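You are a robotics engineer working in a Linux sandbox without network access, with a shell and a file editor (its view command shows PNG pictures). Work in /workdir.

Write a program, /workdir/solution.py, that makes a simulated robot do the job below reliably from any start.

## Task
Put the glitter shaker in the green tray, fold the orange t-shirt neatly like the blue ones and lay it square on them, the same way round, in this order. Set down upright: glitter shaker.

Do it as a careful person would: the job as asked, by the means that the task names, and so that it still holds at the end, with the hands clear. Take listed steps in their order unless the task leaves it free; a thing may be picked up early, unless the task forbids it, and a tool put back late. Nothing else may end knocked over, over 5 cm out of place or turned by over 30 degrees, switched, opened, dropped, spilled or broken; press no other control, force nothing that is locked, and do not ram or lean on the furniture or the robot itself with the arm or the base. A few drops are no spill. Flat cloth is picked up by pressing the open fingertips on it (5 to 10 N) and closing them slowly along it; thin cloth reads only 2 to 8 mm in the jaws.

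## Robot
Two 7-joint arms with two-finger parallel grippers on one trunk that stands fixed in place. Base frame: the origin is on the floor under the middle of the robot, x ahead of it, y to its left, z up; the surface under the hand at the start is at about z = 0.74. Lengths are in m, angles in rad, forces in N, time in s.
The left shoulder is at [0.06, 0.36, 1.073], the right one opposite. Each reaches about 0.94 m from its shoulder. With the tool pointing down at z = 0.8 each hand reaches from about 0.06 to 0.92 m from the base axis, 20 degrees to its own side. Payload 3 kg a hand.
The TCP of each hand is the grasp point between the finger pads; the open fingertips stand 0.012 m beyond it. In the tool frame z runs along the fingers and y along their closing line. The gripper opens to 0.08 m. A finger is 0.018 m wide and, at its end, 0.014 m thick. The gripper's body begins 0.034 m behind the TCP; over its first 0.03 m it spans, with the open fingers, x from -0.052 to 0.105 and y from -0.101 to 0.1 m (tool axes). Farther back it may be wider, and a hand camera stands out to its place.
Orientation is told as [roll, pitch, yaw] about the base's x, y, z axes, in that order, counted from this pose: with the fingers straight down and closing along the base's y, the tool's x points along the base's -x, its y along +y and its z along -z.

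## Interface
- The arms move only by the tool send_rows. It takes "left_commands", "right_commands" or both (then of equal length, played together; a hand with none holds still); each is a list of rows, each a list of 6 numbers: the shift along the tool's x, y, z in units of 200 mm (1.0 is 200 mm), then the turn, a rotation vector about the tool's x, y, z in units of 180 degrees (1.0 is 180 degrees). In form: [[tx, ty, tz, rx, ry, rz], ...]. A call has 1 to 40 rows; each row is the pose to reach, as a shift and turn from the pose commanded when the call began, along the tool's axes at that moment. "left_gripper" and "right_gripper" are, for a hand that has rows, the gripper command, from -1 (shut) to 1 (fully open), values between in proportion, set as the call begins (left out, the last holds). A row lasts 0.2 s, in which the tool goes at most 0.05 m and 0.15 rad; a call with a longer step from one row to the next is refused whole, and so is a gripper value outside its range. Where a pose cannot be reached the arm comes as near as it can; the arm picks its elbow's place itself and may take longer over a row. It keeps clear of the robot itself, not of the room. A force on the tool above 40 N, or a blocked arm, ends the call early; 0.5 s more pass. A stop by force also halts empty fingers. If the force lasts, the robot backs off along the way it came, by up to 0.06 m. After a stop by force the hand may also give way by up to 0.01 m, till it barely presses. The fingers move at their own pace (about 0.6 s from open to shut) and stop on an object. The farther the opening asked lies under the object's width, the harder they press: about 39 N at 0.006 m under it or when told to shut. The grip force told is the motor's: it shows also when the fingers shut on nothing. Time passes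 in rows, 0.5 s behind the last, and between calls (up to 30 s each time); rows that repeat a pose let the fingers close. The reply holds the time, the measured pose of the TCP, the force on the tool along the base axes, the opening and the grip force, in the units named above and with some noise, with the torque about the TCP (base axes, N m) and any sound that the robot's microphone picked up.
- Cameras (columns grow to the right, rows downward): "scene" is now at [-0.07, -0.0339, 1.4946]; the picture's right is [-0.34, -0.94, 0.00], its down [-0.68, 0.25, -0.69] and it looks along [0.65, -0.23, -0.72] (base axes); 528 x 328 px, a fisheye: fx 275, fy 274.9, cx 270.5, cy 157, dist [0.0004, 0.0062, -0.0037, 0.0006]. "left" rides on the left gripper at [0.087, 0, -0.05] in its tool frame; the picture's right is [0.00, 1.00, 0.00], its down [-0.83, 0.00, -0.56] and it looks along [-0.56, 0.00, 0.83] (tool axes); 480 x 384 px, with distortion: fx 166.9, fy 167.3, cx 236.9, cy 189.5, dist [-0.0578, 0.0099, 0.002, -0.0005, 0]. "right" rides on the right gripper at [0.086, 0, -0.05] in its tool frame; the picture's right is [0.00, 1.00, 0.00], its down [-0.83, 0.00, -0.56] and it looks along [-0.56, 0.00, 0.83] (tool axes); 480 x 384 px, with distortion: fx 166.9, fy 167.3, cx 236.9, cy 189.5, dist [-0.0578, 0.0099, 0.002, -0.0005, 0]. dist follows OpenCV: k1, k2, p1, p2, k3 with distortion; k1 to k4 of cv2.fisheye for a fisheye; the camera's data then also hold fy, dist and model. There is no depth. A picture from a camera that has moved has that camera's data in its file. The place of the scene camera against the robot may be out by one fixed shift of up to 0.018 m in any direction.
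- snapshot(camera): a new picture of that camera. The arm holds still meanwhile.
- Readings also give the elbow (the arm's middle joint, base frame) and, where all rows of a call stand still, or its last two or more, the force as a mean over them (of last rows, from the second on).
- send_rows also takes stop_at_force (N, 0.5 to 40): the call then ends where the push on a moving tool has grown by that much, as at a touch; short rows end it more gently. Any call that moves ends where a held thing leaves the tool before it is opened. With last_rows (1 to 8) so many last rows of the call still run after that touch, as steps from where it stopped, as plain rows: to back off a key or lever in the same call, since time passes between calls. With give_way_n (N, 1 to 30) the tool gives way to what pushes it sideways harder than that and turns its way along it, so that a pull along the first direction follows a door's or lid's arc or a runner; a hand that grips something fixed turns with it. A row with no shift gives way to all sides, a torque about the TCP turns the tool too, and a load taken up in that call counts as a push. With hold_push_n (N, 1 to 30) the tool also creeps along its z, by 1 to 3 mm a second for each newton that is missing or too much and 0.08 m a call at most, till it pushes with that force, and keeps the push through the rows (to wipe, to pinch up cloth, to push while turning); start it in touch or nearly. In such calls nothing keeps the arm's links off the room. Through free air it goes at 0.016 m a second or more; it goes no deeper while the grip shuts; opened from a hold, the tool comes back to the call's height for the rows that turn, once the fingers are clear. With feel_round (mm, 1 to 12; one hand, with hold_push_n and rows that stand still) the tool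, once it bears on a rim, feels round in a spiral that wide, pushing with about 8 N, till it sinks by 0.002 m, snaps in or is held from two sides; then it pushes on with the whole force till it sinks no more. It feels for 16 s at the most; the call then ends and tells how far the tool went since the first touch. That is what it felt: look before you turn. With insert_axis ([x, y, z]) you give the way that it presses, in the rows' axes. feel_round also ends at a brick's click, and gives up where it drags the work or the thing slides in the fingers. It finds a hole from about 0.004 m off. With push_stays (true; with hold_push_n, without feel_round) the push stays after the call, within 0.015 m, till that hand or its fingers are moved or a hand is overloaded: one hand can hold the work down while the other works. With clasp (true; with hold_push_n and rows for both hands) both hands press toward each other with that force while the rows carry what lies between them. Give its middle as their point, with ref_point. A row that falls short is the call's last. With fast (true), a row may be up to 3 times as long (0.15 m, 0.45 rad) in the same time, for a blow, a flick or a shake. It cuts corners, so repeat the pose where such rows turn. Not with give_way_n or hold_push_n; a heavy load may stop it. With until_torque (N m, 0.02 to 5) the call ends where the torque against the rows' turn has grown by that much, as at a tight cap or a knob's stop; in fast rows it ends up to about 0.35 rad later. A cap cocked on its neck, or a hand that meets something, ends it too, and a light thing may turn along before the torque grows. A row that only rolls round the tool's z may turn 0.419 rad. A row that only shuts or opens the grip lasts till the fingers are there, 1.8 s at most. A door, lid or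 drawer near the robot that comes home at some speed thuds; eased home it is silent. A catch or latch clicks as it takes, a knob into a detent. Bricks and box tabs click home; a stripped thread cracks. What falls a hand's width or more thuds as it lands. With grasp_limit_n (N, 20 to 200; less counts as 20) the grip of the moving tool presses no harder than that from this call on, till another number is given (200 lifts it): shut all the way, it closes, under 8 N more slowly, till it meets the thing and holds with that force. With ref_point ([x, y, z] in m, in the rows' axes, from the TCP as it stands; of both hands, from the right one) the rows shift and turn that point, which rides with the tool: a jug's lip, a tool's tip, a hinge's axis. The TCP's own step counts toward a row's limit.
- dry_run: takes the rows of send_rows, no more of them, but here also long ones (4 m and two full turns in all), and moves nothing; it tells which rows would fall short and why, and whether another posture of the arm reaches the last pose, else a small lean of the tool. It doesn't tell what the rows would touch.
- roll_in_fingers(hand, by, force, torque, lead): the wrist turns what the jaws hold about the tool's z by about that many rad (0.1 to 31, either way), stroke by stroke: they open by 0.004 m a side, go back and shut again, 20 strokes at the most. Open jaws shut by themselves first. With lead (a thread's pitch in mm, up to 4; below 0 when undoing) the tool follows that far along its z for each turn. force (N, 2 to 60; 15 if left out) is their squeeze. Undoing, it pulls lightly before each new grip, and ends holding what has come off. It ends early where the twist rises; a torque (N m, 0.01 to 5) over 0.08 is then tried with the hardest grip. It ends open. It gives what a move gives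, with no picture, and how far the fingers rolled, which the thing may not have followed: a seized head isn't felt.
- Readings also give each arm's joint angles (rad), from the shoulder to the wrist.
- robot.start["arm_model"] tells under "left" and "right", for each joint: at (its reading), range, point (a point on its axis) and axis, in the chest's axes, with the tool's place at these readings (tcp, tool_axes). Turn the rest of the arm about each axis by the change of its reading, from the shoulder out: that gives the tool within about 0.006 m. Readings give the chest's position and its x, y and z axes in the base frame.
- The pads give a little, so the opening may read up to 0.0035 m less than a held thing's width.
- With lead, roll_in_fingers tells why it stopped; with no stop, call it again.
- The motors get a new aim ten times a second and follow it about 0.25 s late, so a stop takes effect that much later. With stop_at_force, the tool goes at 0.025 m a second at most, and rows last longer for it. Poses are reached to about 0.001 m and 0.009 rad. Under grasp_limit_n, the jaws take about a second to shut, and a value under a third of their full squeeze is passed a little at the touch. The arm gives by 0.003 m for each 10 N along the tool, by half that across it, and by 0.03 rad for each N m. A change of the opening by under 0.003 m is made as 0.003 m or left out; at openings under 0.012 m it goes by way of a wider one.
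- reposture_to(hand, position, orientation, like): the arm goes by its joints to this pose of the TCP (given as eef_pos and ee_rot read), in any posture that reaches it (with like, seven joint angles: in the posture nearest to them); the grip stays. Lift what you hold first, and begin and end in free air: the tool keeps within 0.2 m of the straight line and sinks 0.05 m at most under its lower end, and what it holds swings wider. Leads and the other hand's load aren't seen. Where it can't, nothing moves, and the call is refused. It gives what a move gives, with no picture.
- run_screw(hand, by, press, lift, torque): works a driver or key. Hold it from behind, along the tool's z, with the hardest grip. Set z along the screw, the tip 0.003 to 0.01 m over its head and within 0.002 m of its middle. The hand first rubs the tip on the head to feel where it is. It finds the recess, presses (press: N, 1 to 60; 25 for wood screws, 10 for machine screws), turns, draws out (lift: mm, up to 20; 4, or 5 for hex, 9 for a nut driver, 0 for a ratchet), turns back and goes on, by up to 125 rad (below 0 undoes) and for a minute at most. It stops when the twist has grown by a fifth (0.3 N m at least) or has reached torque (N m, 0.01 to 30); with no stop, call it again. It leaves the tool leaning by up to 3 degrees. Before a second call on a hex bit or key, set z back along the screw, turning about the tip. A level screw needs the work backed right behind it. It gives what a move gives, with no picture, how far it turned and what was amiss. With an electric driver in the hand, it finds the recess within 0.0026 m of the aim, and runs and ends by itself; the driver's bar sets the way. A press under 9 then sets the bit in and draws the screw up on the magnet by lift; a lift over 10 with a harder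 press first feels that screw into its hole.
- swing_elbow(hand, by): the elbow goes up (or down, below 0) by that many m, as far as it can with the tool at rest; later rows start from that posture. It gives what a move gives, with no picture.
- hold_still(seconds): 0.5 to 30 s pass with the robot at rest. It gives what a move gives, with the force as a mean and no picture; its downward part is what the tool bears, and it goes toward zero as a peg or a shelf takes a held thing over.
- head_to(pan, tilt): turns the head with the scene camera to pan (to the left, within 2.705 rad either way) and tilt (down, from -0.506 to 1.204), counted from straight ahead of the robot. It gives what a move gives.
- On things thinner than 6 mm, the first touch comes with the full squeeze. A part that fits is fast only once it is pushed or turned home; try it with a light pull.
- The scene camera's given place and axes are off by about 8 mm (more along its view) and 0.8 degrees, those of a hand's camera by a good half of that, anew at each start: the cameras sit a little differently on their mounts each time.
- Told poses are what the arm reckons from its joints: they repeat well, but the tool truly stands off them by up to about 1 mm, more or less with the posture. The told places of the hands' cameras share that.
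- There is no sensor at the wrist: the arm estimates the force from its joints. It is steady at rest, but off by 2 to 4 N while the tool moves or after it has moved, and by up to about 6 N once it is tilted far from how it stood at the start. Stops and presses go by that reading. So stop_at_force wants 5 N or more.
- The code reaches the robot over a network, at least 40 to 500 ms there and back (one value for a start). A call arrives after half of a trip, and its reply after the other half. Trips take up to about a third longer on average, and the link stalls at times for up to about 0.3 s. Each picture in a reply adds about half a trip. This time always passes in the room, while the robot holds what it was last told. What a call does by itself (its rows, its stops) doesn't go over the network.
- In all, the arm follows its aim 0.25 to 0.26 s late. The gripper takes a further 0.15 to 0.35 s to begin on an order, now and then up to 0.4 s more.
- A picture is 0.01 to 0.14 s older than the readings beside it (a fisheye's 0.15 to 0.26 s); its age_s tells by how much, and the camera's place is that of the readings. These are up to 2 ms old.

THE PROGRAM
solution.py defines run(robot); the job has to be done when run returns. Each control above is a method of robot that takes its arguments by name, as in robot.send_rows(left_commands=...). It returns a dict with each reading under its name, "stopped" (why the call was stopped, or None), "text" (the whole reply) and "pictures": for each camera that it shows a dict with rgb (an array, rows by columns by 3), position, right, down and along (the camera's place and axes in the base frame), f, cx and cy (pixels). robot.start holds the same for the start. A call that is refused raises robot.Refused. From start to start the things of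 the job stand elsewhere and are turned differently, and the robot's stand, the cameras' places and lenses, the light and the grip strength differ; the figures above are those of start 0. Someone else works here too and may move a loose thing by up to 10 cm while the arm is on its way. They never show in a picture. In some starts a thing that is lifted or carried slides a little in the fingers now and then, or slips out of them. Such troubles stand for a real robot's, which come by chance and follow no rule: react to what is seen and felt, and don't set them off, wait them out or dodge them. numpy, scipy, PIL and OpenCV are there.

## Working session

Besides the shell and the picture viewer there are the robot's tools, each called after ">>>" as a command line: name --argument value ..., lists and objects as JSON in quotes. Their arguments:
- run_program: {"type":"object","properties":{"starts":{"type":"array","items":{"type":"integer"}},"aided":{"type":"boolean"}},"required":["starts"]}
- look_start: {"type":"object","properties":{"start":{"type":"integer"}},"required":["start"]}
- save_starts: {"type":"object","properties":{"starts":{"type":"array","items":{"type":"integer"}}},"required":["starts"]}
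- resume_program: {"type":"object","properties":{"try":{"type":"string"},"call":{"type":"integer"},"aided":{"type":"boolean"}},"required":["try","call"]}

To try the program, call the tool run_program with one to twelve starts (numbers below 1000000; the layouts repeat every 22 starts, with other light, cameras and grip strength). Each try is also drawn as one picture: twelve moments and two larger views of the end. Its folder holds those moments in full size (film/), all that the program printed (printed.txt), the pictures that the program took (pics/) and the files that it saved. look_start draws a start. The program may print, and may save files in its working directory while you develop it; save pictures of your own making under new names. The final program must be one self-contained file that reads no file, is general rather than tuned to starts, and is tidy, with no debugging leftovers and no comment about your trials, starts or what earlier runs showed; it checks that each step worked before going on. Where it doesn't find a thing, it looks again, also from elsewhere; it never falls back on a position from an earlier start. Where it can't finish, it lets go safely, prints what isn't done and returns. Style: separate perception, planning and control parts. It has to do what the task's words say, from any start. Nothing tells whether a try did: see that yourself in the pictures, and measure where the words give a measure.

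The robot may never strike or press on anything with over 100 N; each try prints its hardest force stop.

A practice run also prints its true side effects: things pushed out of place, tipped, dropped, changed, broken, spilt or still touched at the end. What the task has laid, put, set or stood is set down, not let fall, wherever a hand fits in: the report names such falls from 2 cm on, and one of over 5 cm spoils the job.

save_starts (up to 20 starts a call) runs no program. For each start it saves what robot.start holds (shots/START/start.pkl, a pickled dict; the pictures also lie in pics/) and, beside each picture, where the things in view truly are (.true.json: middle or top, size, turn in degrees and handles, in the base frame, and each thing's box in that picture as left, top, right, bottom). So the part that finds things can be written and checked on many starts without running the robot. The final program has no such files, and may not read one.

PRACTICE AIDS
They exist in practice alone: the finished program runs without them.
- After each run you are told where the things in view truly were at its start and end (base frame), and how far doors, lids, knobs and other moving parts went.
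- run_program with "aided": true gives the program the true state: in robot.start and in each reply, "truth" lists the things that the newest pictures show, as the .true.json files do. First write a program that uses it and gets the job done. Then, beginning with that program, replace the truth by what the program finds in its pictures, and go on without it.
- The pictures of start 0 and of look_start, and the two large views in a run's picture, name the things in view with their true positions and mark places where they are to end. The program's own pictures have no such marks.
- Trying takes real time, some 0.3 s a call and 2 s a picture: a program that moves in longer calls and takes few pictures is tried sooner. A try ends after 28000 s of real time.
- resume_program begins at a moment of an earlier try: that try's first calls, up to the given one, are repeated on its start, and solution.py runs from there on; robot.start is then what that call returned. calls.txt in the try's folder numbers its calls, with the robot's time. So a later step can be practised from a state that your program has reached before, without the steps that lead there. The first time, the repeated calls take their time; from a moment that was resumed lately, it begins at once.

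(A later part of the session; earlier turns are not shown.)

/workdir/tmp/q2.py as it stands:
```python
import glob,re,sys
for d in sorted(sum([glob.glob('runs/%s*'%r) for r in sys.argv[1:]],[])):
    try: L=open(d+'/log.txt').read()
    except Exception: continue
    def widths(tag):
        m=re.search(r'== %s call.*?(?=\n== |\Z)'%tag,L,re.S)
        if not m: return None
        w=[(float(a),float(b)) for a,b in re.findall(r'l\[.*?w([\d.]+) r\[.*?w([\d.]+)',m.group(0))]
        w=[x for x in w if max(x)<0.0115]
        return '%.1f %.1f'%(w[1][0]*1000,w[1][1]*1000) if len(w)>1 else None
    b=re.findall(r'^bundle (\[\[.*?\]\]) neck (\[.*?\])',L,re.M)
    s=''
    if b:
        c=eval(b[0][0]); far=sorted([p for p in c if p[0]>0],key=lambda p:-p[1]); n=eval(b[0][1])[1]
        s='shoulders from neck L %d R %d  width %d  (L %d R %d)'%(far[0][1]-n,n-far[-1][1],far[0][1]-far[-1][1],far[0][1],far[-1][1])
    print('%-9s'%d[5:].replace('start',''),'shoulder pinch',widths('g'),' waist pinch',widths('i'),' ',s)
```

>>> run_program --starts '[0,2,4,8,14,238,3,15,21,233,237,239]' --aided true

```text
start 0: the program ran to its end; ended at 284 s after 132 calls; force stops 0; side effects: none; picture: runs/088_start0/film.png
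truly, at the start (base frame, m): glitter shaker middle [0.706, -0.282, 0.766], turned 119.0 degrees; green tray top [0.74, 0.353, 0.744], turned -93.0 degrees; orange t-shirt middle [0.704, 0.06, 0.75], its own corners (two of the hem, then the upper outer ends) [[0.644, 0.157, 0.767], [0.622, 0.117, 0.742], [0.71, 0.245, 0.758], [0.664, -0.209, 0.741]], the middle of its top edge [0.67, -0.019, 0.772], 42% lying open; small tray middle [0.74, 0.353, 0.752], turned -93.0 degrees
truly, at the end (base frame, m): glitter shaker middle [0.74, 0.355, 0.77], turned 167.0 degrees; green tray top [0.74, 0.353, 0.744], turned -93.0 degrees; orange t-shirt middle [0.705, -0.486, 0.797], its own corners (two of the hem, then the upper outer ends) [[0.803, -0.461, 0.788], [0.789, -0.518, 0.791], [0.743, -0.501, 0.79], [0.756, -0.458, 0.806]], the middle of its top edge [0.821, -0.491, 0.783], 26% lying open; folded blue t-shirt middle [0.715, -0.491, 0.771], turned -95.0 degrees; folded blue t-shirt middle [0.724, -0.501, 0.75], turned -97.0 degrees; small tray middle [0.74, 0.353, 0.752], turned -93.0 degrees
DONE

start 2: the program ran to its end; ended at 282 s after 125 calls; force stops 0; side effects: none; picture: runs/088_start2/film.png
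truly, at the start (base frame, m): glitter shaker middle [0.601, -0.095, 0.766], turned 126.0 degrees; green tray top [0.816, 0.404, 0.744], turned -93.0 degrees; orange t-shirt middle [0.703, 0.163, 0.75], its own corners (two of the hem, then the upper outer ends) [[0.64, 0.257, 0.767], [0.619, 0.216, 0.742], [0.704, 0.347, 0.758], [0.672, -0.108, 0.741]], the middle of its top edge [0.672, 0.083, 0.772], 42% lying open; folded blue t-shirt middle [0.715, -0.383, 0.771], turned -82.0 degrees; small tray middle [0.816, 0.404, 0.752], turned -93.0 degrees; folded blue t-shirt middle [0.728, -0.383, 0.75], turned -84.0 degrees
truly, at the end (base frame, m): glitter shaker middle [0.807, 0.403, 0.77], turned 126.0 degrees; green tray top [0.816, 0.404, 0.744], turned -93.0 degrees; orange t-shirt middle [0.712, -0.377, 0.795], its own corners (two of the hem, then the upper outer ends) [[0.799, -0.328, 0.788], [0.806, -0.418, 0.788], [0.759, -0.357, 0.799], [0.761, -0.321, 0.809]], the middle of its top edge [0.829, -0.358, 0.777], 28% lying open; folded blue t-shirt middle [0.708, -0.378, 0.771], turned -85.0 degrees; folded blue t-shirt middle [0.723, -0.378, 0.75], turned -87.0 degrees; small tray middle [0.816, 0.404, 0.752], turned -93.0 degrees
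DONE

start 4: the program ran to its end; ended at 283 s after 127 calls; force stops 0; side effects: none; picture: runs/088_start4/film.png
truly, at the start (base frame, m): glitter shaker middle [0.614, -0.151, 0.766], turned -164.0 degrees; green tray top [0.773, 0.347, 0.744], turned -77.0 degrees; orange t-shirt middle [0.79, 0.103, 0.75], its own corners (two of the hem, then the upper outer ends) [[0.739, 0.204, 0.767], [0.713, 0.166, 0.742], [0.813, 0.286, 0.758], [0.728, -0.162, 0.741]], the middle of its top edge [0.75, 0.027, 0.772], 42% lying open; folded blue t-shirt middle [0.77, -0.452, 0.771], turned -61.0 degrees; small tray middle [0.773, 0.347, 0.752], turned -77.0 degrees; folded blue t-shirt middle [0.782, -0.453, 0.75], turned -64.0 degrees
truly, at the end (base frame, m): glitter shaker middle [0.77, 0.345, 0.77], turned -165.0 degrees; green tray top [0.773, 0.347, 0.744], turned -77.0 degrees; orange t-shirt middle [0.763, -0.442, 0.796], its own corners (two of the hem, then the upper outer ends) [[0.821, -0.387, 0.788], [0.853, -0.436, 0.788], [0.784, -0.388, 0.809], [0.797, -0.376, 0.799]], the middle of its top edge [0.878, -0.39, 0.776], 28% lying open; folded blue t-shirt middle [0.766, -0.445, 0.771], turned -65.0 degrees; folded blue t-shirt middle [0.777, -0.445, 0.75], turned -67.0 degrees; small tray middle [0.773, 0.347, 0.752], turned -77.0 degrees
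DONE

start 8: the program ran to its end; ended at 268 s after 123 calls; force stops 0; side effects: none; picture: runs/088_start8/film.png
truly, at the start (base frame, m): glitter shaker middle [0.596, -0.227, 0.766], turned -88.0 degrees; green tray top [0.737, 0.363, 0.744], turned -104.0 degrees; orange t-shirt middle [0.788, 0.057, 0.75], its own corners (two of the hem, then the upper outer ends) [[0.714, 0.143, 0.767], [0.698, 0.1, 0.742], [0.766, 0.24, 0.758], [0.79, -0.216, 0.741]], the middle of its top edge [0.767, -0.026, 0.772], 42% lying open; small tray middle [0.737, 0.363, 0.752], turned -104.0 degrees; folded blue t-shirt middle [0.677, -0.481, 0.771], turned -78.0 degrees; folded blue t-shirt middle [0.691, -0.48, 0.75], turned -81.0 degrees
truly, at the end (base frame, m): glitter shaker middle [0.732, 0.361, 0.77], turned -70.0 degrees; green tray top [0.737, 0.363, 0.744], turned -104.0 degrees; orange t-shirt middle [0.671, -0.478, 0.796], its own corners (two of the hem, then the upper outer ends) [[0.754, -0.439, 0.788], [0.755, -0.517, 0.793], [0.732, -0.468, 0.787], [0.721, -0.421, 0.794]], the middle of its top edge [0.794, -0.468, 0.783], 28% lying open; folded blue t-shirt middle [0.678, -0.476, 0.771], turned -84.0 degrees; folded blue t-shirt middle [0.691, -0.475, 0.75], turned -86.0 degrees; small tray middle [0.737, 0.363, 0.752], turned -104.0 degrees
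DONE

start 14: the program ran to its end; ended at 278 s after 132 calls; force stops 0; side effects: none; picture: runs/088_start14/film.png
truly, at the start (base frame, m): glitter shaker middle [0.788, -0.342, 0.766], turned 146.0 degrees; green tray top [0.68, 0.333, 0.744], turned -52.0 degrees; orange t-shirt middle [0.808, 0.06, 0.75], its own corners (two of the hem, then the upper outer ends) [[0.74, 0.151, 0.767], [0.721, 0.109, 0.742], [0.797, 0.245, 0.758], [0.795, -0.212, 0.741]], the middle of its top edge [0.783, -0.021, 0.772], 42% lying open; small tray middle [0.68, 0.333, 0.752], turned -52.0 degrees; folded blue t-shirt middle [0.78, -0.501, 0.771], turned -89.0 degrees
truly, at the end (base frame, m): glitter shaker middle [0.674, 0.335, 0.77], turned 88.0 degrees; green tray top [0.68, 0.333, 0.744], turned -52.0 degrees; orange t-shirt middle [0.765, -0.509, 0.795], its own corners (two of the hem, then the upper outer ends) [[0.859, -0.458, 0.786], [0.833, -0.556, 0.789], [0.836, -0.536, 0.798], [0.819, -0.511, 0.787]], the middle of its top edge [0.894, -0.514, 0.777], 29% lying open; folded blue t-shirt middle [0.77, -0.5, 0.771], turned -94.0 degrees; small tray middle [0.68, 0.333, 0.752], turned -52.0 degrees; folded blue t-shirt middle [0.78, -0.51, 0.75], turned -96.0 degrees
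DONE

start 238: the program ran to its end; ended at 302 s after 142 calls; force stops 0; side effects: none; picture: runs/088_start238/film.png
truly, at the start (base frame, m): glitter shaker middle [0.729, -0.305, 0.766], turned -120.0 degrees; green tray top [0.743, 0.315, 0.744], turned -118.0 degrees; orange t-shirt middle [0.704, 0.048, 0.75], its own corners (two of the hem, then the upper outer ends) [[0.648, 0.146, 0.767], [0.624, 0.108, 0.742], [0.718, 0.232, 0.758], [0.653, -0.22, 0.741]], the middle of its top edge [0.667, -0.03, 0.772], 42% lying open; small tray middle [0.743, 0.315, 0.752], turned -118.0 degrees; folded blue t-shirt middle [0.684, -0.468, 0.771], turned -96.0 degrees; folded blue t-shirt middle [0.693, -0.482, 0.75], turned -99.0 degrees
truly, at the end (base frame, m): glitter shaker middle [0.736, 0.315, 0.77], turned -116.0 degrees; green tray top [0.743, 0.315, 0.744], turned -118.0 degrees; orange t-shirt middle [0.674, -0.468, 0.795], its own corners (two of the hem, then the upper outer ends) [[0.77, -0.459, 0.788], [0.748, -0.549, 0.787], [0.719, -0.509, 0.787], [0.751, -0.445, 0.793]], the middle of its top edge [0.796, -0.495, 0.782], 28% lying open; folded blue t-shirt middle [0.682, -0.467, 0.771], turned -99.0 degrees; folded blue t-shirt middle [0.69, -0.481, 0.75], turned -101.0 degrees; small tray middle [0.743, 0.315, 0.752], turned -118.0 degrees
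DONE

start 3: the program ran to its end; ended at 294 s after 136 calls; force stops 0; side effects: none; picture: runs/088_start3/film.png
truly, at the start (base frame, m): glitter shaker middle [0.651, -0.239, 0.766], turned -115.0 degrees; green tray top [0.706, 0.353, 0.744], turned -100.0 degrees; orange t-shirt middle [0.744, 0.058, 0.75], its own corners (two of the hem, then the upper outer ends) [[0.685, 0.155, 0.767], [0.662, 0.115, 0.742], [0.752, 0.243, 0.758], [0.703, -0.211, 0.741]], the middle of its top edge [0.71, -0.021, 0.772], 42% lying open; small tray middle [0.706, 0.353, 0.752], turned -100.0 degrees; folded blue t-shirt middle [0.81, -0.46, 0.771], turned -93.0 degrees
truly, at the end (base frame, m): glitter shaker middle [0.703, 0.351, 0.77], turned -129.0 degrees; green tray top [0.706, 0.353, 0.744], turned -100.0 degrees; orange t-shirt middle [0.798, -0.457, 0.794], its own corners (two of the hem, then the upper outer ends) [[0.885, -0.458, 0.788], [0.879, -0.522, 0.786], [0.877, -0.454, 0.798], [0.863, -0.428, 0.802]], the middle of its top edge [0.925, -0.461, 0.775], 29% lying open; small tray middle [0.706, 0.353, 0.752], turned -100.0 degrees; folded blue t-shirt middle [0.799, -0.457, 0.771], turned -97.0 degrees; folded blue t-shirt middle [0.809, -0.468, 0.75], turned -98.0 degrees
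DONE

start 15: the program ran to its end; ended at 352 s after 135 calls; force stops 0; side effects: none; picture: runs/088_start15/film.png
truly, at the start (base frame, m): glitter shaker middle [0.67, -0.227, 0.766], turned 88.0 degrees; green tray top [0.793, 0.328, 0.744], turned -62.0 degrees; orange t-shirt middle [0.76, 0.047, 0.75], its own corners (two of the hem, then the upper outer ends) [[0.701, 0.144, 0.767], [0.678, 0.104, 0.742], [0.768, 0.232, 0.758], [0.719, -0.222, 0.741]], the middle of its top edge [0.726, -0.032, 0.772], 42% lying open; small tray middle [0.793, 0.328, 0.752], turned -62.0 degrees
truly, at the end (base frame, m): glitter shaker middle [0.79, 0.328, 0.77], turned 60.0 degrees; green tray top [0.793, 0.328, 0.744], turned -62.0 degrees; orange t-shirt middle [0.752, -0.494, 0.794], its own corners (two of the hem, then the upper outer ends) [[0.818, -0.439, 0.794], [0.843, -0.509, 0.787], [0.815, -0.462, 0.801], [0.791, -0.421, 0.797]], the middle of its top edge [0.873, -0.46, 0.775], 29% lying open; folded blue t-shirt middle [0.753, -0.489, 0.771], turned -75.0 degrees; folded blue t-shirt middle [0.766, -0.486, 0.75], turned -77.0 degrees; small tray middle [0.793, 0.328, 0.752], turned -62.0 degrees
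DONE

start 21: the program ran to its end; ended at 295 s after 133 calls; force stops 0; side effects: none; picture: runs/088_start21/film.png
truly, at the start (base frame, m): glitter shaker middle [0.656, -0.312, 0.766], turned -108.0 degrees; green tray top [0.818, 0.237, 0.744], turned -81.0 degrees; orange t-shirt middle [0.74, -0.038, 0.75], its own corners (two of the hem, then the upper outer ends) [[0.675, 0.055, 0.767], [0.655, 0.014, 0.742], [0.737, 0.146, 0.758], [0.715, -0.309, 0.741]], the middle of its top edge [0.711, -0.119, 0.772], 42% lying open; small tray middle [0.818, 0.237, 0.752], turned -81.0 degrees; folded blue t-shirt middle [0.786, -0.478, 0.771], turned -91.0 degrees; folded blue t-shirt middle [0.796, -0.488, 0.75], turned -94.0 degrees
truly, at the end (base frame, m): glitter shaker middle [0.808, 0.242, 0.77], turned -111.0 degrees; green tray top [0.818, 0.237, 0.744], turned -81.0 degrees; orange t-shirt middle [0.783, -0.473, 0.794], its own corners (two of the hem, then the upper outer ends) [[0.867, -0.442, 0.792], [0.853, -0.526, 0.785], [0.857, -0.435, 0.801], [0.854, -0.448, 0.793]], the middle of its top edge [0.908, -0.477, 0.763], 29% lying open; folded blue t-shirt middle [0.778, -0.475, 0.771], turned -95.0 degrees; folded blue t-shirt middle [0.787, -0.485, 0.75], turned -97.0 degrees; small tray middle [0.818, 0.237, 0.752], turned -81.0 degrees
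DONE

start 233: the program ran to its end; ended at 308 s after 132 calls; force stops 0; side effects: none; picture: runs/088_start233/film.png
truly, at the start (base frame, m): glitter shaker middle [0.63, -0.32, 0.766], turned 38.0 degrees; green tray top [0.758, 0.342, 0.744], turned -78.0 degrees; orange t-shirt middle [0.726, 0.051, 0.75], its own corners (two of the hem, then the upper outer ends) [[0.66, 0.143, 0.767], [0.64, 0.102, 0.742], [0.72, 0.236, 0.758], [0.704, -0.221, 0.741]], the middle of its top edge [0.698, -0.03, 0.772], 42% lying open; small tray middle [0.758, 0.342, 0.752], turned -78.0 degrees
truly, at the end (base frame, m): glitter shaker middle [0.75, 0.344, 0.77], turned 56.0 degrees; green tray top [0.758, 0.342, 0.744], turned -78.0 degrees; orange t-shirt middle [0.743, -0.502, 0.793], its own corners (two of the hem, then the upper outer ends) [[0.825, -0.502, 0.787], [0.808, -0.581, 0.789], [0.805, -0.512, 0.793], [0.818, -0.465, 0.793]], the middle of its top edge [0.867, -0.53, 0.771], 29% lying open; folded blue t-shirt middle [0.744, -0.496, 0.771], turned -105.0 degrees; folded blue t-shirt middle [0.751, -0.507, 0.75], turned -107.0 degrees; small tray middle [0.758, 0.342, 0.752], turned -78.0 degrees
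DONE

start 237: the program ran to its end; ended at 296 s after 136 calls; force stops 0; side effects: none; picture: runs/088_start237/film.png
truly, at the start (base frame, m): glitter shaker middle [0.695, -0.235, 0.766], turned 15.0 degrees; green tray top [0.652, 0.351, 0.744], turned -92.0 degrees; orange t-shirt middle [0.754, 0.089, 0.75], its own corners (two of the hem, then the upper outer ends) [[0.694, 0.186, 0.767], [0.672, 0.146, 0.742], [0.761, 0.274, 0.758], [0.714, -0.18, 0.741]], the middle of its top edge [0.72, 0.01, 0.772], 42% lying open; small tray middle [0.652, 0.351, 0.752], turned -92.0 degrees; folded blue t-shirt middle [0.757, -0.425, 0.771], turned -104.0 degrees; folded blue t-shirt middle [0.764, -0.438, 0.75], turned -106.0 degrees
truly, at the end (base frame, m): glitter shaker middle [0.65, 0.353, 0.77], turned -11.0 degrees; green tray top [0.652, 0.351, 0.744], turned -92.0 degrees; orange t-shirt middle [0.75, -0.423, 0.794], its own corners (two of the hem, then the upper outer ends) [[0.834, -0.428, 0.788], [0.826, -0.499, 0.787], [0.796, -0.449, 0.787], [0.81, -0.396, 0.79]], the middle of its top edge [0.87, -0.456, 0.773], 28% lying open; folded blue t-shirt middle [0.75, -0.419, 0.771], turned -106.0 degrees; small tray middle [0.652, 0.351, 0.752], turned -92.0 degrees; folded blue t-shirt middle [0.758, -0.429, 0.75], turned -108.0 degrees
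DONE

start 239: the program ran to its end; ended at 300 s after 133 calls; force stops 0; side effects: none; picture: runs/088_start239/film.png
truly, at the start (base frame, m): glitter shaker middle [0.66, -0.283, 0.766], turned 158.0 degrees; green tray top [0.773, 0.348, 0.744], turned -77.0 degrees; orange t-shirt middle [0.781, 0.059, 0.75], its own corners (two of the hem, then the upper outer ends) [[0.717, 0.152, 0.767], [0.696, 0.111, 0.742], [0.779, 0.243, 0.758], [0.755, -0.212, 0.741]], the middle of its top edge [0.752, -0.022, 0.772], 42% lying open; small tray middle [0.773, 0.348, 0.752], turned -77.0 degrees
truly, at the end (base frame, m): glitter shaker middle [0.766, 0.345, 0.77], turned 158.0 degrees; green tray top [0.773, 0.348, 0.744], turned -77.0 degrees; orange t-shirt middle [0.725, -0.476, 0.795], its own corners (two of the hem, then the upper outer ends) [[0.824, -0.458, 0.786], [0.761, -0.544, 0.786], [0.787, -0.502, 0.784], [0.805, -0.463, 0.79]], the middle of its top edge [0.843, -0.522, 0.765], 30% lying open; folded blue t-shirt middle [0.725, -0.473, 0.771], turned -112.0 degrees; folded blue t-shirt middle [0.732, -0.479, 0.75], turned -114.0 degrees; small tray middle [0.773, 0.348, 0.752], turned -77.0 degrees
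DONE
```

```bash
cd /workdir && ls && cat dev/t26.py && wc -l src/* && python3 dev/corn.py 088 -v 2>&1 | tail -40
```

```text
dev
pics
runs
shots
solution.py
src
src_044
src_055
src_063
src_069
src_078
start0
tmp
NEAT = 0.06
if START % 2:
    SHOULDER_OPENING, SHOULDER_PINCH, SHOULDER_PAIR = 0.068, 0.0285, (0.15, 0.2); WAIST_PINCH = 0.207 - SHOULDER_PINCH
_hang = Job.see_hang
def hang(self):
    r = _hang(self); print('note aside', r); return r
Job.see_hang = hang
def run(robot):
    dev_run(robot, STEPS)
  131 src/a_geom.py
  273 src/b_see.py
  409 src/c_plan.py
  152 src/d_ctrl.py
  357 src/e_job.py
   26 src/f_run.py
   83 src/z_dev.py
 1431 total
088_0     -123  -125    88   -73   104   106   105   -93   103    11  -133   113    92   -92    99   -94   105   -95    85
088_14    -122  -120    82   -95   110   115   109  -111   124    -3  -131   117    86  -100    95  -116   103  -117    80
088_15    -113  -117    93   -98   118   118   103  -113   122    -3  -128   115    92  -103    96  -114   100  -116    80
088_2     -110  -111    93   -94   117   122   106  -100   122     9  -120   127    97   -94   104  -103   107  -110    79
088_21    -113  -105    93   -96   130   128   102   -97   129    10  -121   130    96   -92   100  -100   107  -102    77
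088_233   -109  -109    91   -96   129   121    89  -108   128     3  -128   131    89   -99    92  -112    98  -118    75
088_237   -120  -111    76   -93   122   121   100  -105   127     0  -126   127    84   -94    92  -105   101  -109    78
088_238   -118  -119    93   -92   120    99    99  -113   117   -11  -132   117    95  -101    98  -111   100  -119    78
088_239   -120  -113    93   -91   131   131   101  -101   128     1  -125   131    95   -98   100  -110   104  -110    77
088_3     -118  -117    89   -88   119   116   109   -99   124    17  -128   126    94   -92   104  -101   112  -103    77
088_4     -116  -110    94   -90   119   113   102   -96   124     2  -124   128    97   -91   104   -96   108   -99    81
088_8     -120  -117    90   -88   118   100    97  -101   116    -3  -129   122   100   -94    98  -106   100  -108    81
088        fuL   fuR   fvL   fvR   suL   suR   svL   svR    nu    nv    u0    u1   foL   foR   miL   miR   shL   shR   top
mean      -117  -114    90   -91   120   116   102  -103   122     3  -127   124    93   -96    98  -106   104  -109    79
std          4     5     5     6     8    10     5     7     7     7     4     6     5     4     4     7     4     8     3
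min       -123  -125    76   -98   104    99    89  -113   103   -11  -133   113    84  -103    92  -116    98  -119    75
max       -109  -105    94   -73   131   131   109   -93   129    17  -120   131   100   -91   104   -94   112   -95    85
```

```bash
cd /workdir && python3 tmp/q2.py 088; python3 dev/stick.py 088
```

```text
088_0     shoulder pinch 3.6 4.0  waist pinch 6.7 6.7   shoulders from neck L 94 R 104  width 198  (L 105 R -93)
088_14    shoulder pinch 3.8 4.7  waist pinch 6.5 7.9   shoulders from neck L 112 R 108  width 220  (L 109 R -111)
088_15    shoulder pinch 6.0 5.0  waist pinch 6.3 6.5   shoulders from neck L 106 R 110  width 216  (L 103 R -113)
088_2     shoulder pinch 4.0 4.0  waist pinch 7.0 6.7   shoulders from neck L 97 R 109  width 206  (L 106 R -100)
088_21    shoulder pinch 6.2 4.7  waist pinch 6.2 6.6   shoulders from neck L 92 R 107  width 199  (L 102 R -97)
088_233   shoulder pinch 7.0 6.2  waist pinch 7.8 7.0   shoulders from neck L 86 R 111  width 197  (L 89 R -108)
088_237   shoulder pinch 4.8 4.5  waist pinch 6.6 6.6   shoulders from neck L 100 R 105  width 205  (L 100 R -105)
088_238   shoulder pinch 4.8 4.8  waist pinch 6.3 7.0   shoulders from neck L 110 R 102  width 212  (L 99 R -113)
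088_239   shoulder pinch 7.7 4.5  waist pinch 7.0 7.0   shoulders from neck L 100 R 102  width 202  (L 101 R -101)
088_3     shoulder pinch 5.9 6.2  waist pinch 6.6 6.2   shoulders from neck L 92 R 116  width 208  (L 109 R -99)
088_4     shoulder pinch 4.8 4.2  waist pinch 6.6 7.0   shoulders from neck L 100 R 98  width 198  (L 102 R -96)
088_8     shoulder pinch 5.1 4.2  waist pinch 7.3 8.1   shoulders from neck L 100 R 98  width 198  (L 97 R -101)
088_0     long 242 wide 190 (max 202)  stick L  7 R  6 
088_14    long 250 wide 204 (max 217)  stick L  9 R  4 
088_15    long 245 wide 202 (max 216)  stick L  8 R  6 
088_2     long 245 wide 206 (max 217)  stick L  6 R  5 
088_21    long 251 wide 199 (max 209)  stick L  7 R  3 
088_233   long 255 wide 198 (max 218)  stick L 10 R  9 
088_237   long 254 wide 191 (max 210)  stick L  9 R  9 
088_238   long 247 wide 200 (max 217)  stick L  7 R  9 
088_239   long 254 wide 206 (max 219)  stick L  7 R  6 
088_3     long 253 wide 197 (max 214)  stick L  9 R  8 
088_4     long 249 wide 195 (max 206)  stick L  4 R  7 
088_8     long 250 wide 203 (max 209)  stick L  3 R  3 
mean [199.2 212.8 249.6   7.3   6.3]
```

View /workdir/tmp/b.png

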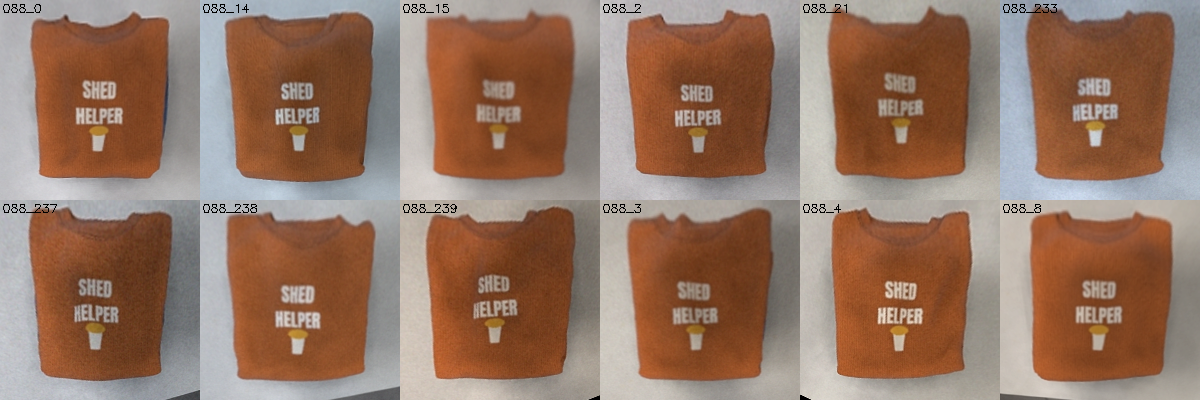

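```bash
cd /workdir && cat src/a_geom.py src/b_see.py
```

```text
"""Put the glitter shaker in the green tray, then fold the orange t-shirt onto the blue ones.

The shirt is shaken out by its sleeves and laid face down across the table, and both sides are
folded in. The strip is turned face up, lifted at its waist, and so folded in half as it is laid
on the pile. The pile is slid within reach of both hands for that and slid back afterwards.
"""
from contextlib import suppress

import cv2
import numpy as np
from scipy.optimize import least_squares
from scipy.spatial.transform import Rotation

HANDS = ("left", "right")
QUARTER = np.pi / 2
CORNERS = np.array([[0.5, 0.5], [-0.5, 0.5], [-0.5, -0.5], [0.5, -0.5]])
TABLE = 0.74
SHAKER_HEIGHT, SHAKER_RADIUS = 0.052, 0.019
TRAY_FLOOR, TRAY_RIM, TRAY_WIDE = TABLE + 0.004, TABLE + 0.025, 0.11
PILE_TOP, PILE_LONG, PILE_WIDE, COLLAR_OUT = TABLE + 0.041, 0.232, 0.21, 0.012
SHIRT_LONG, NECK_OUT, WAIST_OUT, SLEEVE_OUT = 0.467, 0.055, 0.167, 0.26
STRIP_WIDE = 0.205
NEAT = 0.025


class Trouble(Exception):
    """A step did not work."""


# ---------------------------------------------------------------- geometry

def at(point, z):
    return np.array([point[0], point[1], z], float)


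def way(angle):
    return np.stack([np.cos(angle), np.sin(angle)], -1)


def bearing(vector):
    return float(np.arctan2(vector[1], vector[0]))


def length(vector):
    return np.linalg.norm(vector, axis=-1)


def wrap(angle):
    return (angle + np.pi) % (2 * np.pi) - np.pi


class Frame:
    """A place and a heading on the table, or an array of such: u runs along the heading, v to its left."""

    def __init__(self, origin, angle):
        self.origin, self.angle = np.array(origin, float)[..., :2], angle
        self.axes = np.array([way(angle), way(angle + QUARTER)])

    def point(self, u, v=0.0):
        return self.origin + np.expand_dims(u, -1) * self.axes[0] + np.expand_dims(v, -1) * self.axes[1]

    def world(self, points):
        return self.origin + np.asarray(points, float) @ self.axes

    def local(self, points):
        return (np.asarray(points, float) - self.origin) @ self.axes.T

    def moved(self, u=0.0, v=0.0, turn=0.0):
        return Frame(self.point(u, v), self.angle + turn)


def resample(polygon, spacing=0.002):
    closed = np.vstack([polygon, polygon[:1]])
    run = np.r_[0, np.cumsum(np.linalg.norm(np.diff(closed, axis=0), axis=1))]
    marks = np.arange(0, run[-1], spacing)
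    return np.stack([np.interp(marks, run, closed[:, k]) for k in (0, 1)], 1)


def box(frame, long, wide):
    return resample(frame.world(CORNERS * [long, wide]), 0.01)


def area(polygon):
    return cv2.contourArea(polygon.astype(np.float32))


def middle(polygon):
    m = cv2.moments((polygon * 1000).astype(np.float32))
    return np.array([m["m10"], m["m01"]]) / m["m00"] / 1000


def main_axis(polygon, near):
    """The direction in which a shape is longest, the way round that lies closer to near."""
    m = cv2.moments((polygon * 1000).astype(np.float32))
    angle = 0.5 * np.arctan2(2 * m["mu11"], m["mu20"] - m["mu02"])
    return near + wrap(2 * (angle - near)) / 2


def gap(point, polygon):
    """Distance from a point to a shape, below zero inside it."""
    return -cv2.pointPolygonTest(polygon.astype(np.float32), (float(point[0]), float(point[1])), True)


def tip(polygon, angle, depth=0.003):
    """The point of a shape that lies farthest in a direction."""
    if not len(polygon):
        raise Trouble("a corner is not where it should be")
    out = polygon @ way(angle)
    return polygon[out > out.max() - depth].mean(0)


def fit_line(x, y, tolerance):
    """Slope and offset of the line that most of the points follow."""
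    if len(x) < 10:
        raise Trouble("an edge is not where it should be")
    return least_squares(lambda p: p[0] * x + p[1] - y, [0.0, np.median(y)], loss="cauchy", f_scale=tolerance).x


# Tool axes with the fingers straight down and closing along the base's y.
DOWN = np.diag([-1.0, 1.0, -1.0])


def attitude(yaw, lean=(0.0, 0.0)):
    """Fingers down, turned by yaw, then leant so that their tips point along the level vector lean."""
    turn = Rotation.from_rotvec([lean[1], -lean[0], 0.0]) * Rotation.from_rotvec([0.0, 0.0, yaw])
    return turn.as_matrix() @ DOWN


def tool_axes(reading, hand):
    return Rotation.from_euler("xyz", reading[hand + "_ee_rot"]).as_matrix() @ DOWN


# ---------------------------------------------------------------- perception

# The middle between the open finger pads, in the axes of a hand camera that sits true on its mount.
PADS_MIDDLE = np.array([0.0, 0.0422, 0.0937])
PADS_APART = 0.092


class View:
    """One picture of a hand camera, with shapes read off it as outlines on a level plane."""

    def __init__(self, picture, shift=(0.0, 0.0, 0.0)):
        self.rgb = picture["rgb"]
        self.axes = np.array([picture[k] for k in ("right", "down", "along")], float)
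        self.shift = np.array(shift, float)
        self.eye = np.array(picture["position"], float) + self.shift @ self.axes
        self.lens = np.array([[picture["f"], 0, picture["cx"]], [0, picture["fy"], picture["cy"]], [0, 0, 1.0]])
        self.dist = np.array(picture["dist"], float)
        rows, columns = self.rgb.shape[:2]
        self.pixels = np.stack(np.meshgrid(np.arange(columns), np.arange(rows)), -1).astype(float)
        self.pad_row = int(self.image_of([PADS_MIDDLE - self.shift])[0, 1]) - 25
        self.colour = self.balanced()

    def image_of(self, seen):
        points = np.asarray(seen, float).reshape(-1, 1, 3)
        return cv2.projectPoints(points, np.zeros(3), np.zeros(3), self.lens, self.dist)[0].reshape(-1, 2)

    def project(self, points):
        return self.image_of((np.asarray(points, float) - self.eye) @ self.axes.T)

    def sights(self, pixels):
        flat = cv2.undistortPoints(np.asarray(pixels, float).reshape(-1, 1, 2), self.lens, self.dist).reshape(-1, 2)
        return np.c_[flat, np.ones(len(flat))]

    def on_plane(self, pixels, z):
        rays = self.sights(pixels) @ self.axes
        return self.eye[:2] + rays[:, :2] * ((z - self.eye[2]) / np.minimum(rays[:, 2], -1e-3))[:, None]

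    def balanced(self):
        """The picture in units of the table top's colour, which is the brightest wide grey in it."""
        image = cv2.GaussianBlur(self.rgb.astype(np.float32), (0, 0), 0.7)
        sample = image[:self.pad_row:3, ::3].reshape(-1, 3)
        grey = sample[np.ptp(sample, axis=1) < 0.3 * sample.max(1)]
        if len(grey) < 50:
            return image / image.mean()
        light = grey.sum(1)
        return image / np.median(grey[light >= np.percentile(light, 70)], axis=0)

    def score(self, name):
        """Above zero where a pixel has the named colour."""
        r, g, b = np.moveaxis(self.colour, -1, 0)
        total = r + g + b + 0.1
        if name == "orange":
            return np.minimum((r - b) / total - 0.16, (r - g) / total - 0.10)
        if name == "blue":
            return np.minimum((b - r) / total - 0.11, (b - g) / total - 0.04)
        return np.minimum((g - r) / total - 0.17, (g - b) / total - 0.10)

    def shapes(self, name, z, least):
        """Outlines of the patches of a colour, largest first, each with whether it is seen whole."""
        score = cv2.resize(self.score(name)[:self.pad_row], None, fx=2, fy=2, interpolation=cv2.INTER_LINEAR)
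        mask = cv2.morphologyEx((score > 0).astype(np.uint8), cv2.MORPH_OPEN, np.ones((5, 5), np.uint8))
        found = []
        for contour in cv2.findContours(mask, cv2.RETR_EXTERNAL, cv2.CHAIN_APPROX_NONE)[0]:
            contour = contour.reshape(-1, 2)
            outline = self.on_plane(contour / 2.0 - 0.25, z)
            if len(contour) > 12 and np.abs(outline).max() < 2.5 and area(outline) > least:
                whole = contour.min() > 1 and (contour.max(0) < np.array(mask.shape[::-1]) - 2).all()
                found.append((resample(outline), bool(whole)))
        return sorted(found, key=lambda shape: -area(shape[0]))

    def sample(self, points):
        pixels = self.project(points.reshape(-1, 3)).reshape(*points.shape[:-1], 2).astype(np.float32)
        values = cv2.remap(self.colour, pixels[..., 0], pixels[..., 1], cv2.INTER_LINEAR)
        seen = (pixels > 0).all(-1) & (pixels[..., 0] < self.rgb.shape[1] - 1) & (pixels[..., 1] < self.pad_row)
        return values, seen


def camera_shift(picture):
    """How far a hand camera sits off its told place, from where it shows the open finger pads."""
    view = View(picture)
    light = cv2.GaussianBlur(view.rgb.max(2).astype(np.float32), (0, 0), 0.8)
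    across = np.array([PADS_APART / 2, 0.0, 0.0])
    pads = []
    for u, v in view.image_of([PADS_MIDDLE - across, PADS_MIDDLE + across]).round().astype(int):
        patch = light[v - 40:v + 41, u - 36:u + 37]
        black = np.percentile(patch, 5)
        mask = (patch < black + max(10.0, 0.28 * (np.median(patch) - black))).astype(np.uint8)
        mask = cv2.morphologyEx(mask, cv2.MORPH_CLOSE, np.ones((3, 3), np.uint8))
        mask = cv2.morphologyEx(mask, cv2.MORPH_OPEN, cv2.getStructuringElement(cv2.MORPH_ELLIPSE, (7, 7)))
        count, _, stats, centres = cv2.connectedComponentsWithStats(mask)
        if count < 2:
            return None
        k = 1 + np.argmax(stats[1:, cv2.CC_STAT_AREA])
        if not 600 < stats[k, cv2.CC_STAT_AREA] < 1450 or stats[k, cv2.CC_STAT_HEIGHT] > 50:
            return None
        pads.append(centres[k] + [u - 36, v - 40])
    first, second = view.sights(pads)
    return PADS_MIDDLE - (first + second) / 2 * PADS_APART / (second[0] - first[0])


def table_edge(views):
    """The table's near edge as x = slope * y + offset: where the dark floor ends."""
    found = []
    xs = np.arange(0.40, 0.72, 0.002)
    for view in views:
        ys = view.eye[1] + np.arange(-0.25, 0.25, 0.01)
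        grid = np.stack([*np.meshgrid(xs, ys), np.full((len(ys), len(xs)), TABLE)], -1)
        values, seen = view.sample(grid)
        light = values.min(-1)
        for y, row, known in zip(ys, light, seen):
            rise = np.where(known[8:] & known[:-8], np.log((row[8:] + 0.05) / (row[:-8] + 0.05)), 0.0)
            strong = np.flatnonzero(rise > 0.45)
            if len(strong):
                span = slice(strong[0], strong[0] + 14)
                found.append((y, xs[span][np.argmax(np.diff(row[span]))] + 0.001))
    if len(found) < 20:
        return None
    y, x = np.array(found).T
    return fit_line(y, x, 0.002)


def find_tray(view):
    for outline, whole in view.shapes("green", TRAY_RIM - 0.005, 0.006):
        centre, size, angle = cv2.minAreaRect(outline.astype(np.float32))
        if whole and 0.09 < min(size) and max(size) < 0.15:
            return Frame(centre, np.radians(angle))
    return None


def goldness(colours):
    """From 0 to 1: how golden colours are; neither orange nor green counts."""
    r, g, b = np.moveaxis(colours, -1, 0)
    return np.clip(np.minimum(r - b, g - b - 0.7 * (r - g)) / (r + g + b + 0.1) / 0.12, 0.0, 1.0)


def shaker_likeness(view, feet, floor):
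    """For each place, how much the picture is like a shaker standing there: gold side, plain lid, no gold around."""
    def ring(radius, angles, heights):
        return [(radius * np.cos(angle), radius * np.sin(angle), z) for angle in angles for z in heights]

    front, body = np.linspace(-1.2, 1.2, 7), np.linspace(0.003, 0.034, 5)
    parts = [ring(SHAKER_RADIUS, front, body), ring(SHAKER_RADIUS + 0.005, (-QUARTER, QUARTER), body),
             ring(SHAKER_RADIUS + 0.005, front, [0.0]), ring(SHAKER_RADIUS, front, [0.045]),
             ring(0.6 * SHAKER_RADIUS, np.arange(6), [SHAKER_HEIGHT])]
    facing = view.eye[:2] - feet
    facing = np.c_[facing / np.linalg.norm(facing, axis=1, keepdims=True), np.zeros(len(feet))]
    axes = np.stack([facing, np.cross([0.0, 0.0, 1.0], facing), np.broadcast_to([0.0, 0.0, 1.0], facing.shape)], 1)
    values, seen = view.sample(np.c_[feet, np.full(len(feet), floor)][:, None] + np.vstack(parts) @ axes)
    cuts = np.cumsum([len(part) for part in parts])
    side, beside, before, rim, _ = (part.mean(1) for part in np.split(goldness(values), cuts[:-1], axis=1))
    lid = values[:, cuts[-2]:]
    tint = (np.ptp(lid, axis=-1) / (lid.sum(-1) + 0.1)).mean(1)
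    likeness = side - (beside + before + rim) / 2 - 4 * np.maximum(tint - 0.05, 0.0)
    return np.where(seen[:, :cuts[0]].all(1), likeness, -1.0)


def find_shaker(view, edge, floor=TABLE):
    """The foot of the standing shaker."""
    pixels = np.argwhere(goldness(view.colour[:view.pad_row]) > 0.25)[:, ::-1]
    if len(pixels) < 4:
        return None
    spokes = view.on_plane(pixels, floor + 0.018) - view.eye[:2]
    feet = view.eye[:2] + spokes * (1 + SHAKER_RADIUS / np.linalg.norm(spokes, axis=1, keepdims=True))
    feet = np.unique((feet / 0.005).round(), axis=0) * 0.005
    feet = feet[(edge + 0.01 < feet[:, 0]) & (feet[:, 0] < edge + 0.5) & (-0.75 < feet[:, 1]) & (feet[:, 1] < 0.58)]
    shirts = [outline for name in ("blue", "orange") for outline, _ in view.shapes(name, TABLE + 0.02, 0.003)]
    feet = np.array([foot for foot in feet
                     if length(foot - view.eye[:2]) < 0.5 and all(gap(foot, shirt) > -0.01 for shirt in shirts)])
    if not len(feet):
        return None
    steps = np.arange(-0.012, 0.0121, 0.001)
    feet = feet[np.argmax(shaker_likeness(view, feet, floor))] + np.stack(np.meshgrid(steps, steps), -1).reshape(-1, 2)
    likeness = shaker_likeness(view, feet, floor)
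    return feet[likeness > 0.85 * likeness.max()].mean(0) if likeness.max() > 0.16 else None


def find_pile(view, near=0.0):
    """The top shirt of the pile, headed toward its collar, which points roughly along near."""
    for outline, whole in view.shapes("blue", PILE_TOP - 0.006, 0.03):
        if whole:
            frame, long, _ = square_up(outline, near)
            return Frame(frame.point((PILE_LONG - long) / 2), frame.angle)
    return None


def square_up(outline, near):
    """The frame, length and width of the rectangle that the sides of a folded shirt follow."""
    angle = np.radians(cv2.minAreaRect(outline.astype(np.float32))[2])
    frame = Frame(middle(outline), near + wrap(4 * (angle - near)) / 4)
    for _ in range(3):
        points = frame.local(outline)
        half = np.abs(points).max(0)
        offsets, turns = np.zeros((2, 2)), []
        for k in (0, 1):
            for j, side in enumerate((-1, 1)):
                edge = points[(side * points[:, k] > 0.5 * half[k]) & (np.abs(points[:, 1 - k]) < 0.7 * half[1 - k])]
                slope, offsets[k, j] = fit_line(edge[:, 1 - k], edge[:, k], 0.003)
                if (k, side) != (0, 1):
                    turns.append(slope if k else -slope)
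        frame = Frame(frame.world(offsets.mean(1)), frame.angle + np.mean(turns))
    return (frame, *np.ptp(offsets, axis=1))


def find_shirt(view, z=TABLE + 0.006):
    shapes = view.shapes("orange", z, 0.012)
    return shapes[0] if shapes else (None, False)


def long_side(points, side, first, last):
    """Slope and offset of one straight side of a shape that is given in a frame running along it."""
    edge = points[(side * points[:, 1] > 0.03) & (first < points[:, 0]) & (points[:, 0] < last)]
    return fit_line(edge[:, 0], edge[:, 1], 0.003)


def short_end(points):
    """Where a shape that is given in a frame running along it begins."""
    end = points[(np.abs(points[:, 1]) < 0.065) & (points[:, 0] < 0.15)]
    if len(end) < 10:
        raise Trouble("the collar is not where it should be")
    return np.median(end[:, 0])


def fit_half_folded(outline, frame):
    """The middle line of the shirt with its near side folded in, from the hem: by its far side and its collar."""
    for _ in range(2):
        points = frame.local(outline)
        side = long_side(points, -1, 0.1, 0.24) @ [0.17, 1.0]
        waist = np.array([0.17, side + WAIST_OUT])
        neck = tip(points[points[:, 1] < waist[1]], -0.3) + [0.0, NECK_OUT]
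        frame = Frame(frame.world(neck), frame.angle + bearing(neck - waist)).moved(-SHIRT_LONG)
    return frame


def fit_strip(outline, frame):
    """The frame and width of the shirt with both sides folded in: from the collar toward the hem."""
    for _ in range(3):
        points = frame.local(outline)
        left, right = (long_side(points, side, 0.05, 0.25) for side in (1, -1))
        slope, offset = (left + right) / 2
        frame = frame.moved(short_end(points), offset, np.arctan(slope))
    return frame, (left - right) @ [0.08, 1.0]


def fit_waist(outline, frame):
    """The frame moved sideways onto the middle of the strip that runs through it, and the strip's width there."""
    for _ in range(2):
        points = frame.local(outline)
        left, right = (long_side(points, side, -0.04, 0.09) for side in (1, -1))
        slope, offset = (left + right) / 2
        frame = frame.moved(0.0, offset, np.clip(np.arctan(slope) / 2, -0.04, 0.04))
    return frame, left[1] - right[1]


def hanging_side(view, hands, side, z):
    """How far to one side the collar half reaches, of a shirt that hangs from the hands down to a height."""
    shapes = view.shapes("orange", z, 0.002)
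    points = hands.local(shapes[0][0]) if shapes else np.zeros((0, 2))
    return side * max(side * points[points[:, 0] > 0.0, 1], default=np.nan)


def find_bundle(view):
    """The outline of the folded shirt on top of the pile."""
    outline, whole = find_shirt(view, PILE_TOP + 0.011)
    return outline if whole else None


def misfit(bundle, pile):
    """How far the worst edge of the folded shirt lies off that of the pile."""
    points = pile.local(bundle)
    half = np.array([PILE_LONG, PILE_WIDE]) / 2
    return np.abs(np.r_[points.max(0) - half - [COLLAR_OUT, 0.0], points.min(0) + half]).max()
```

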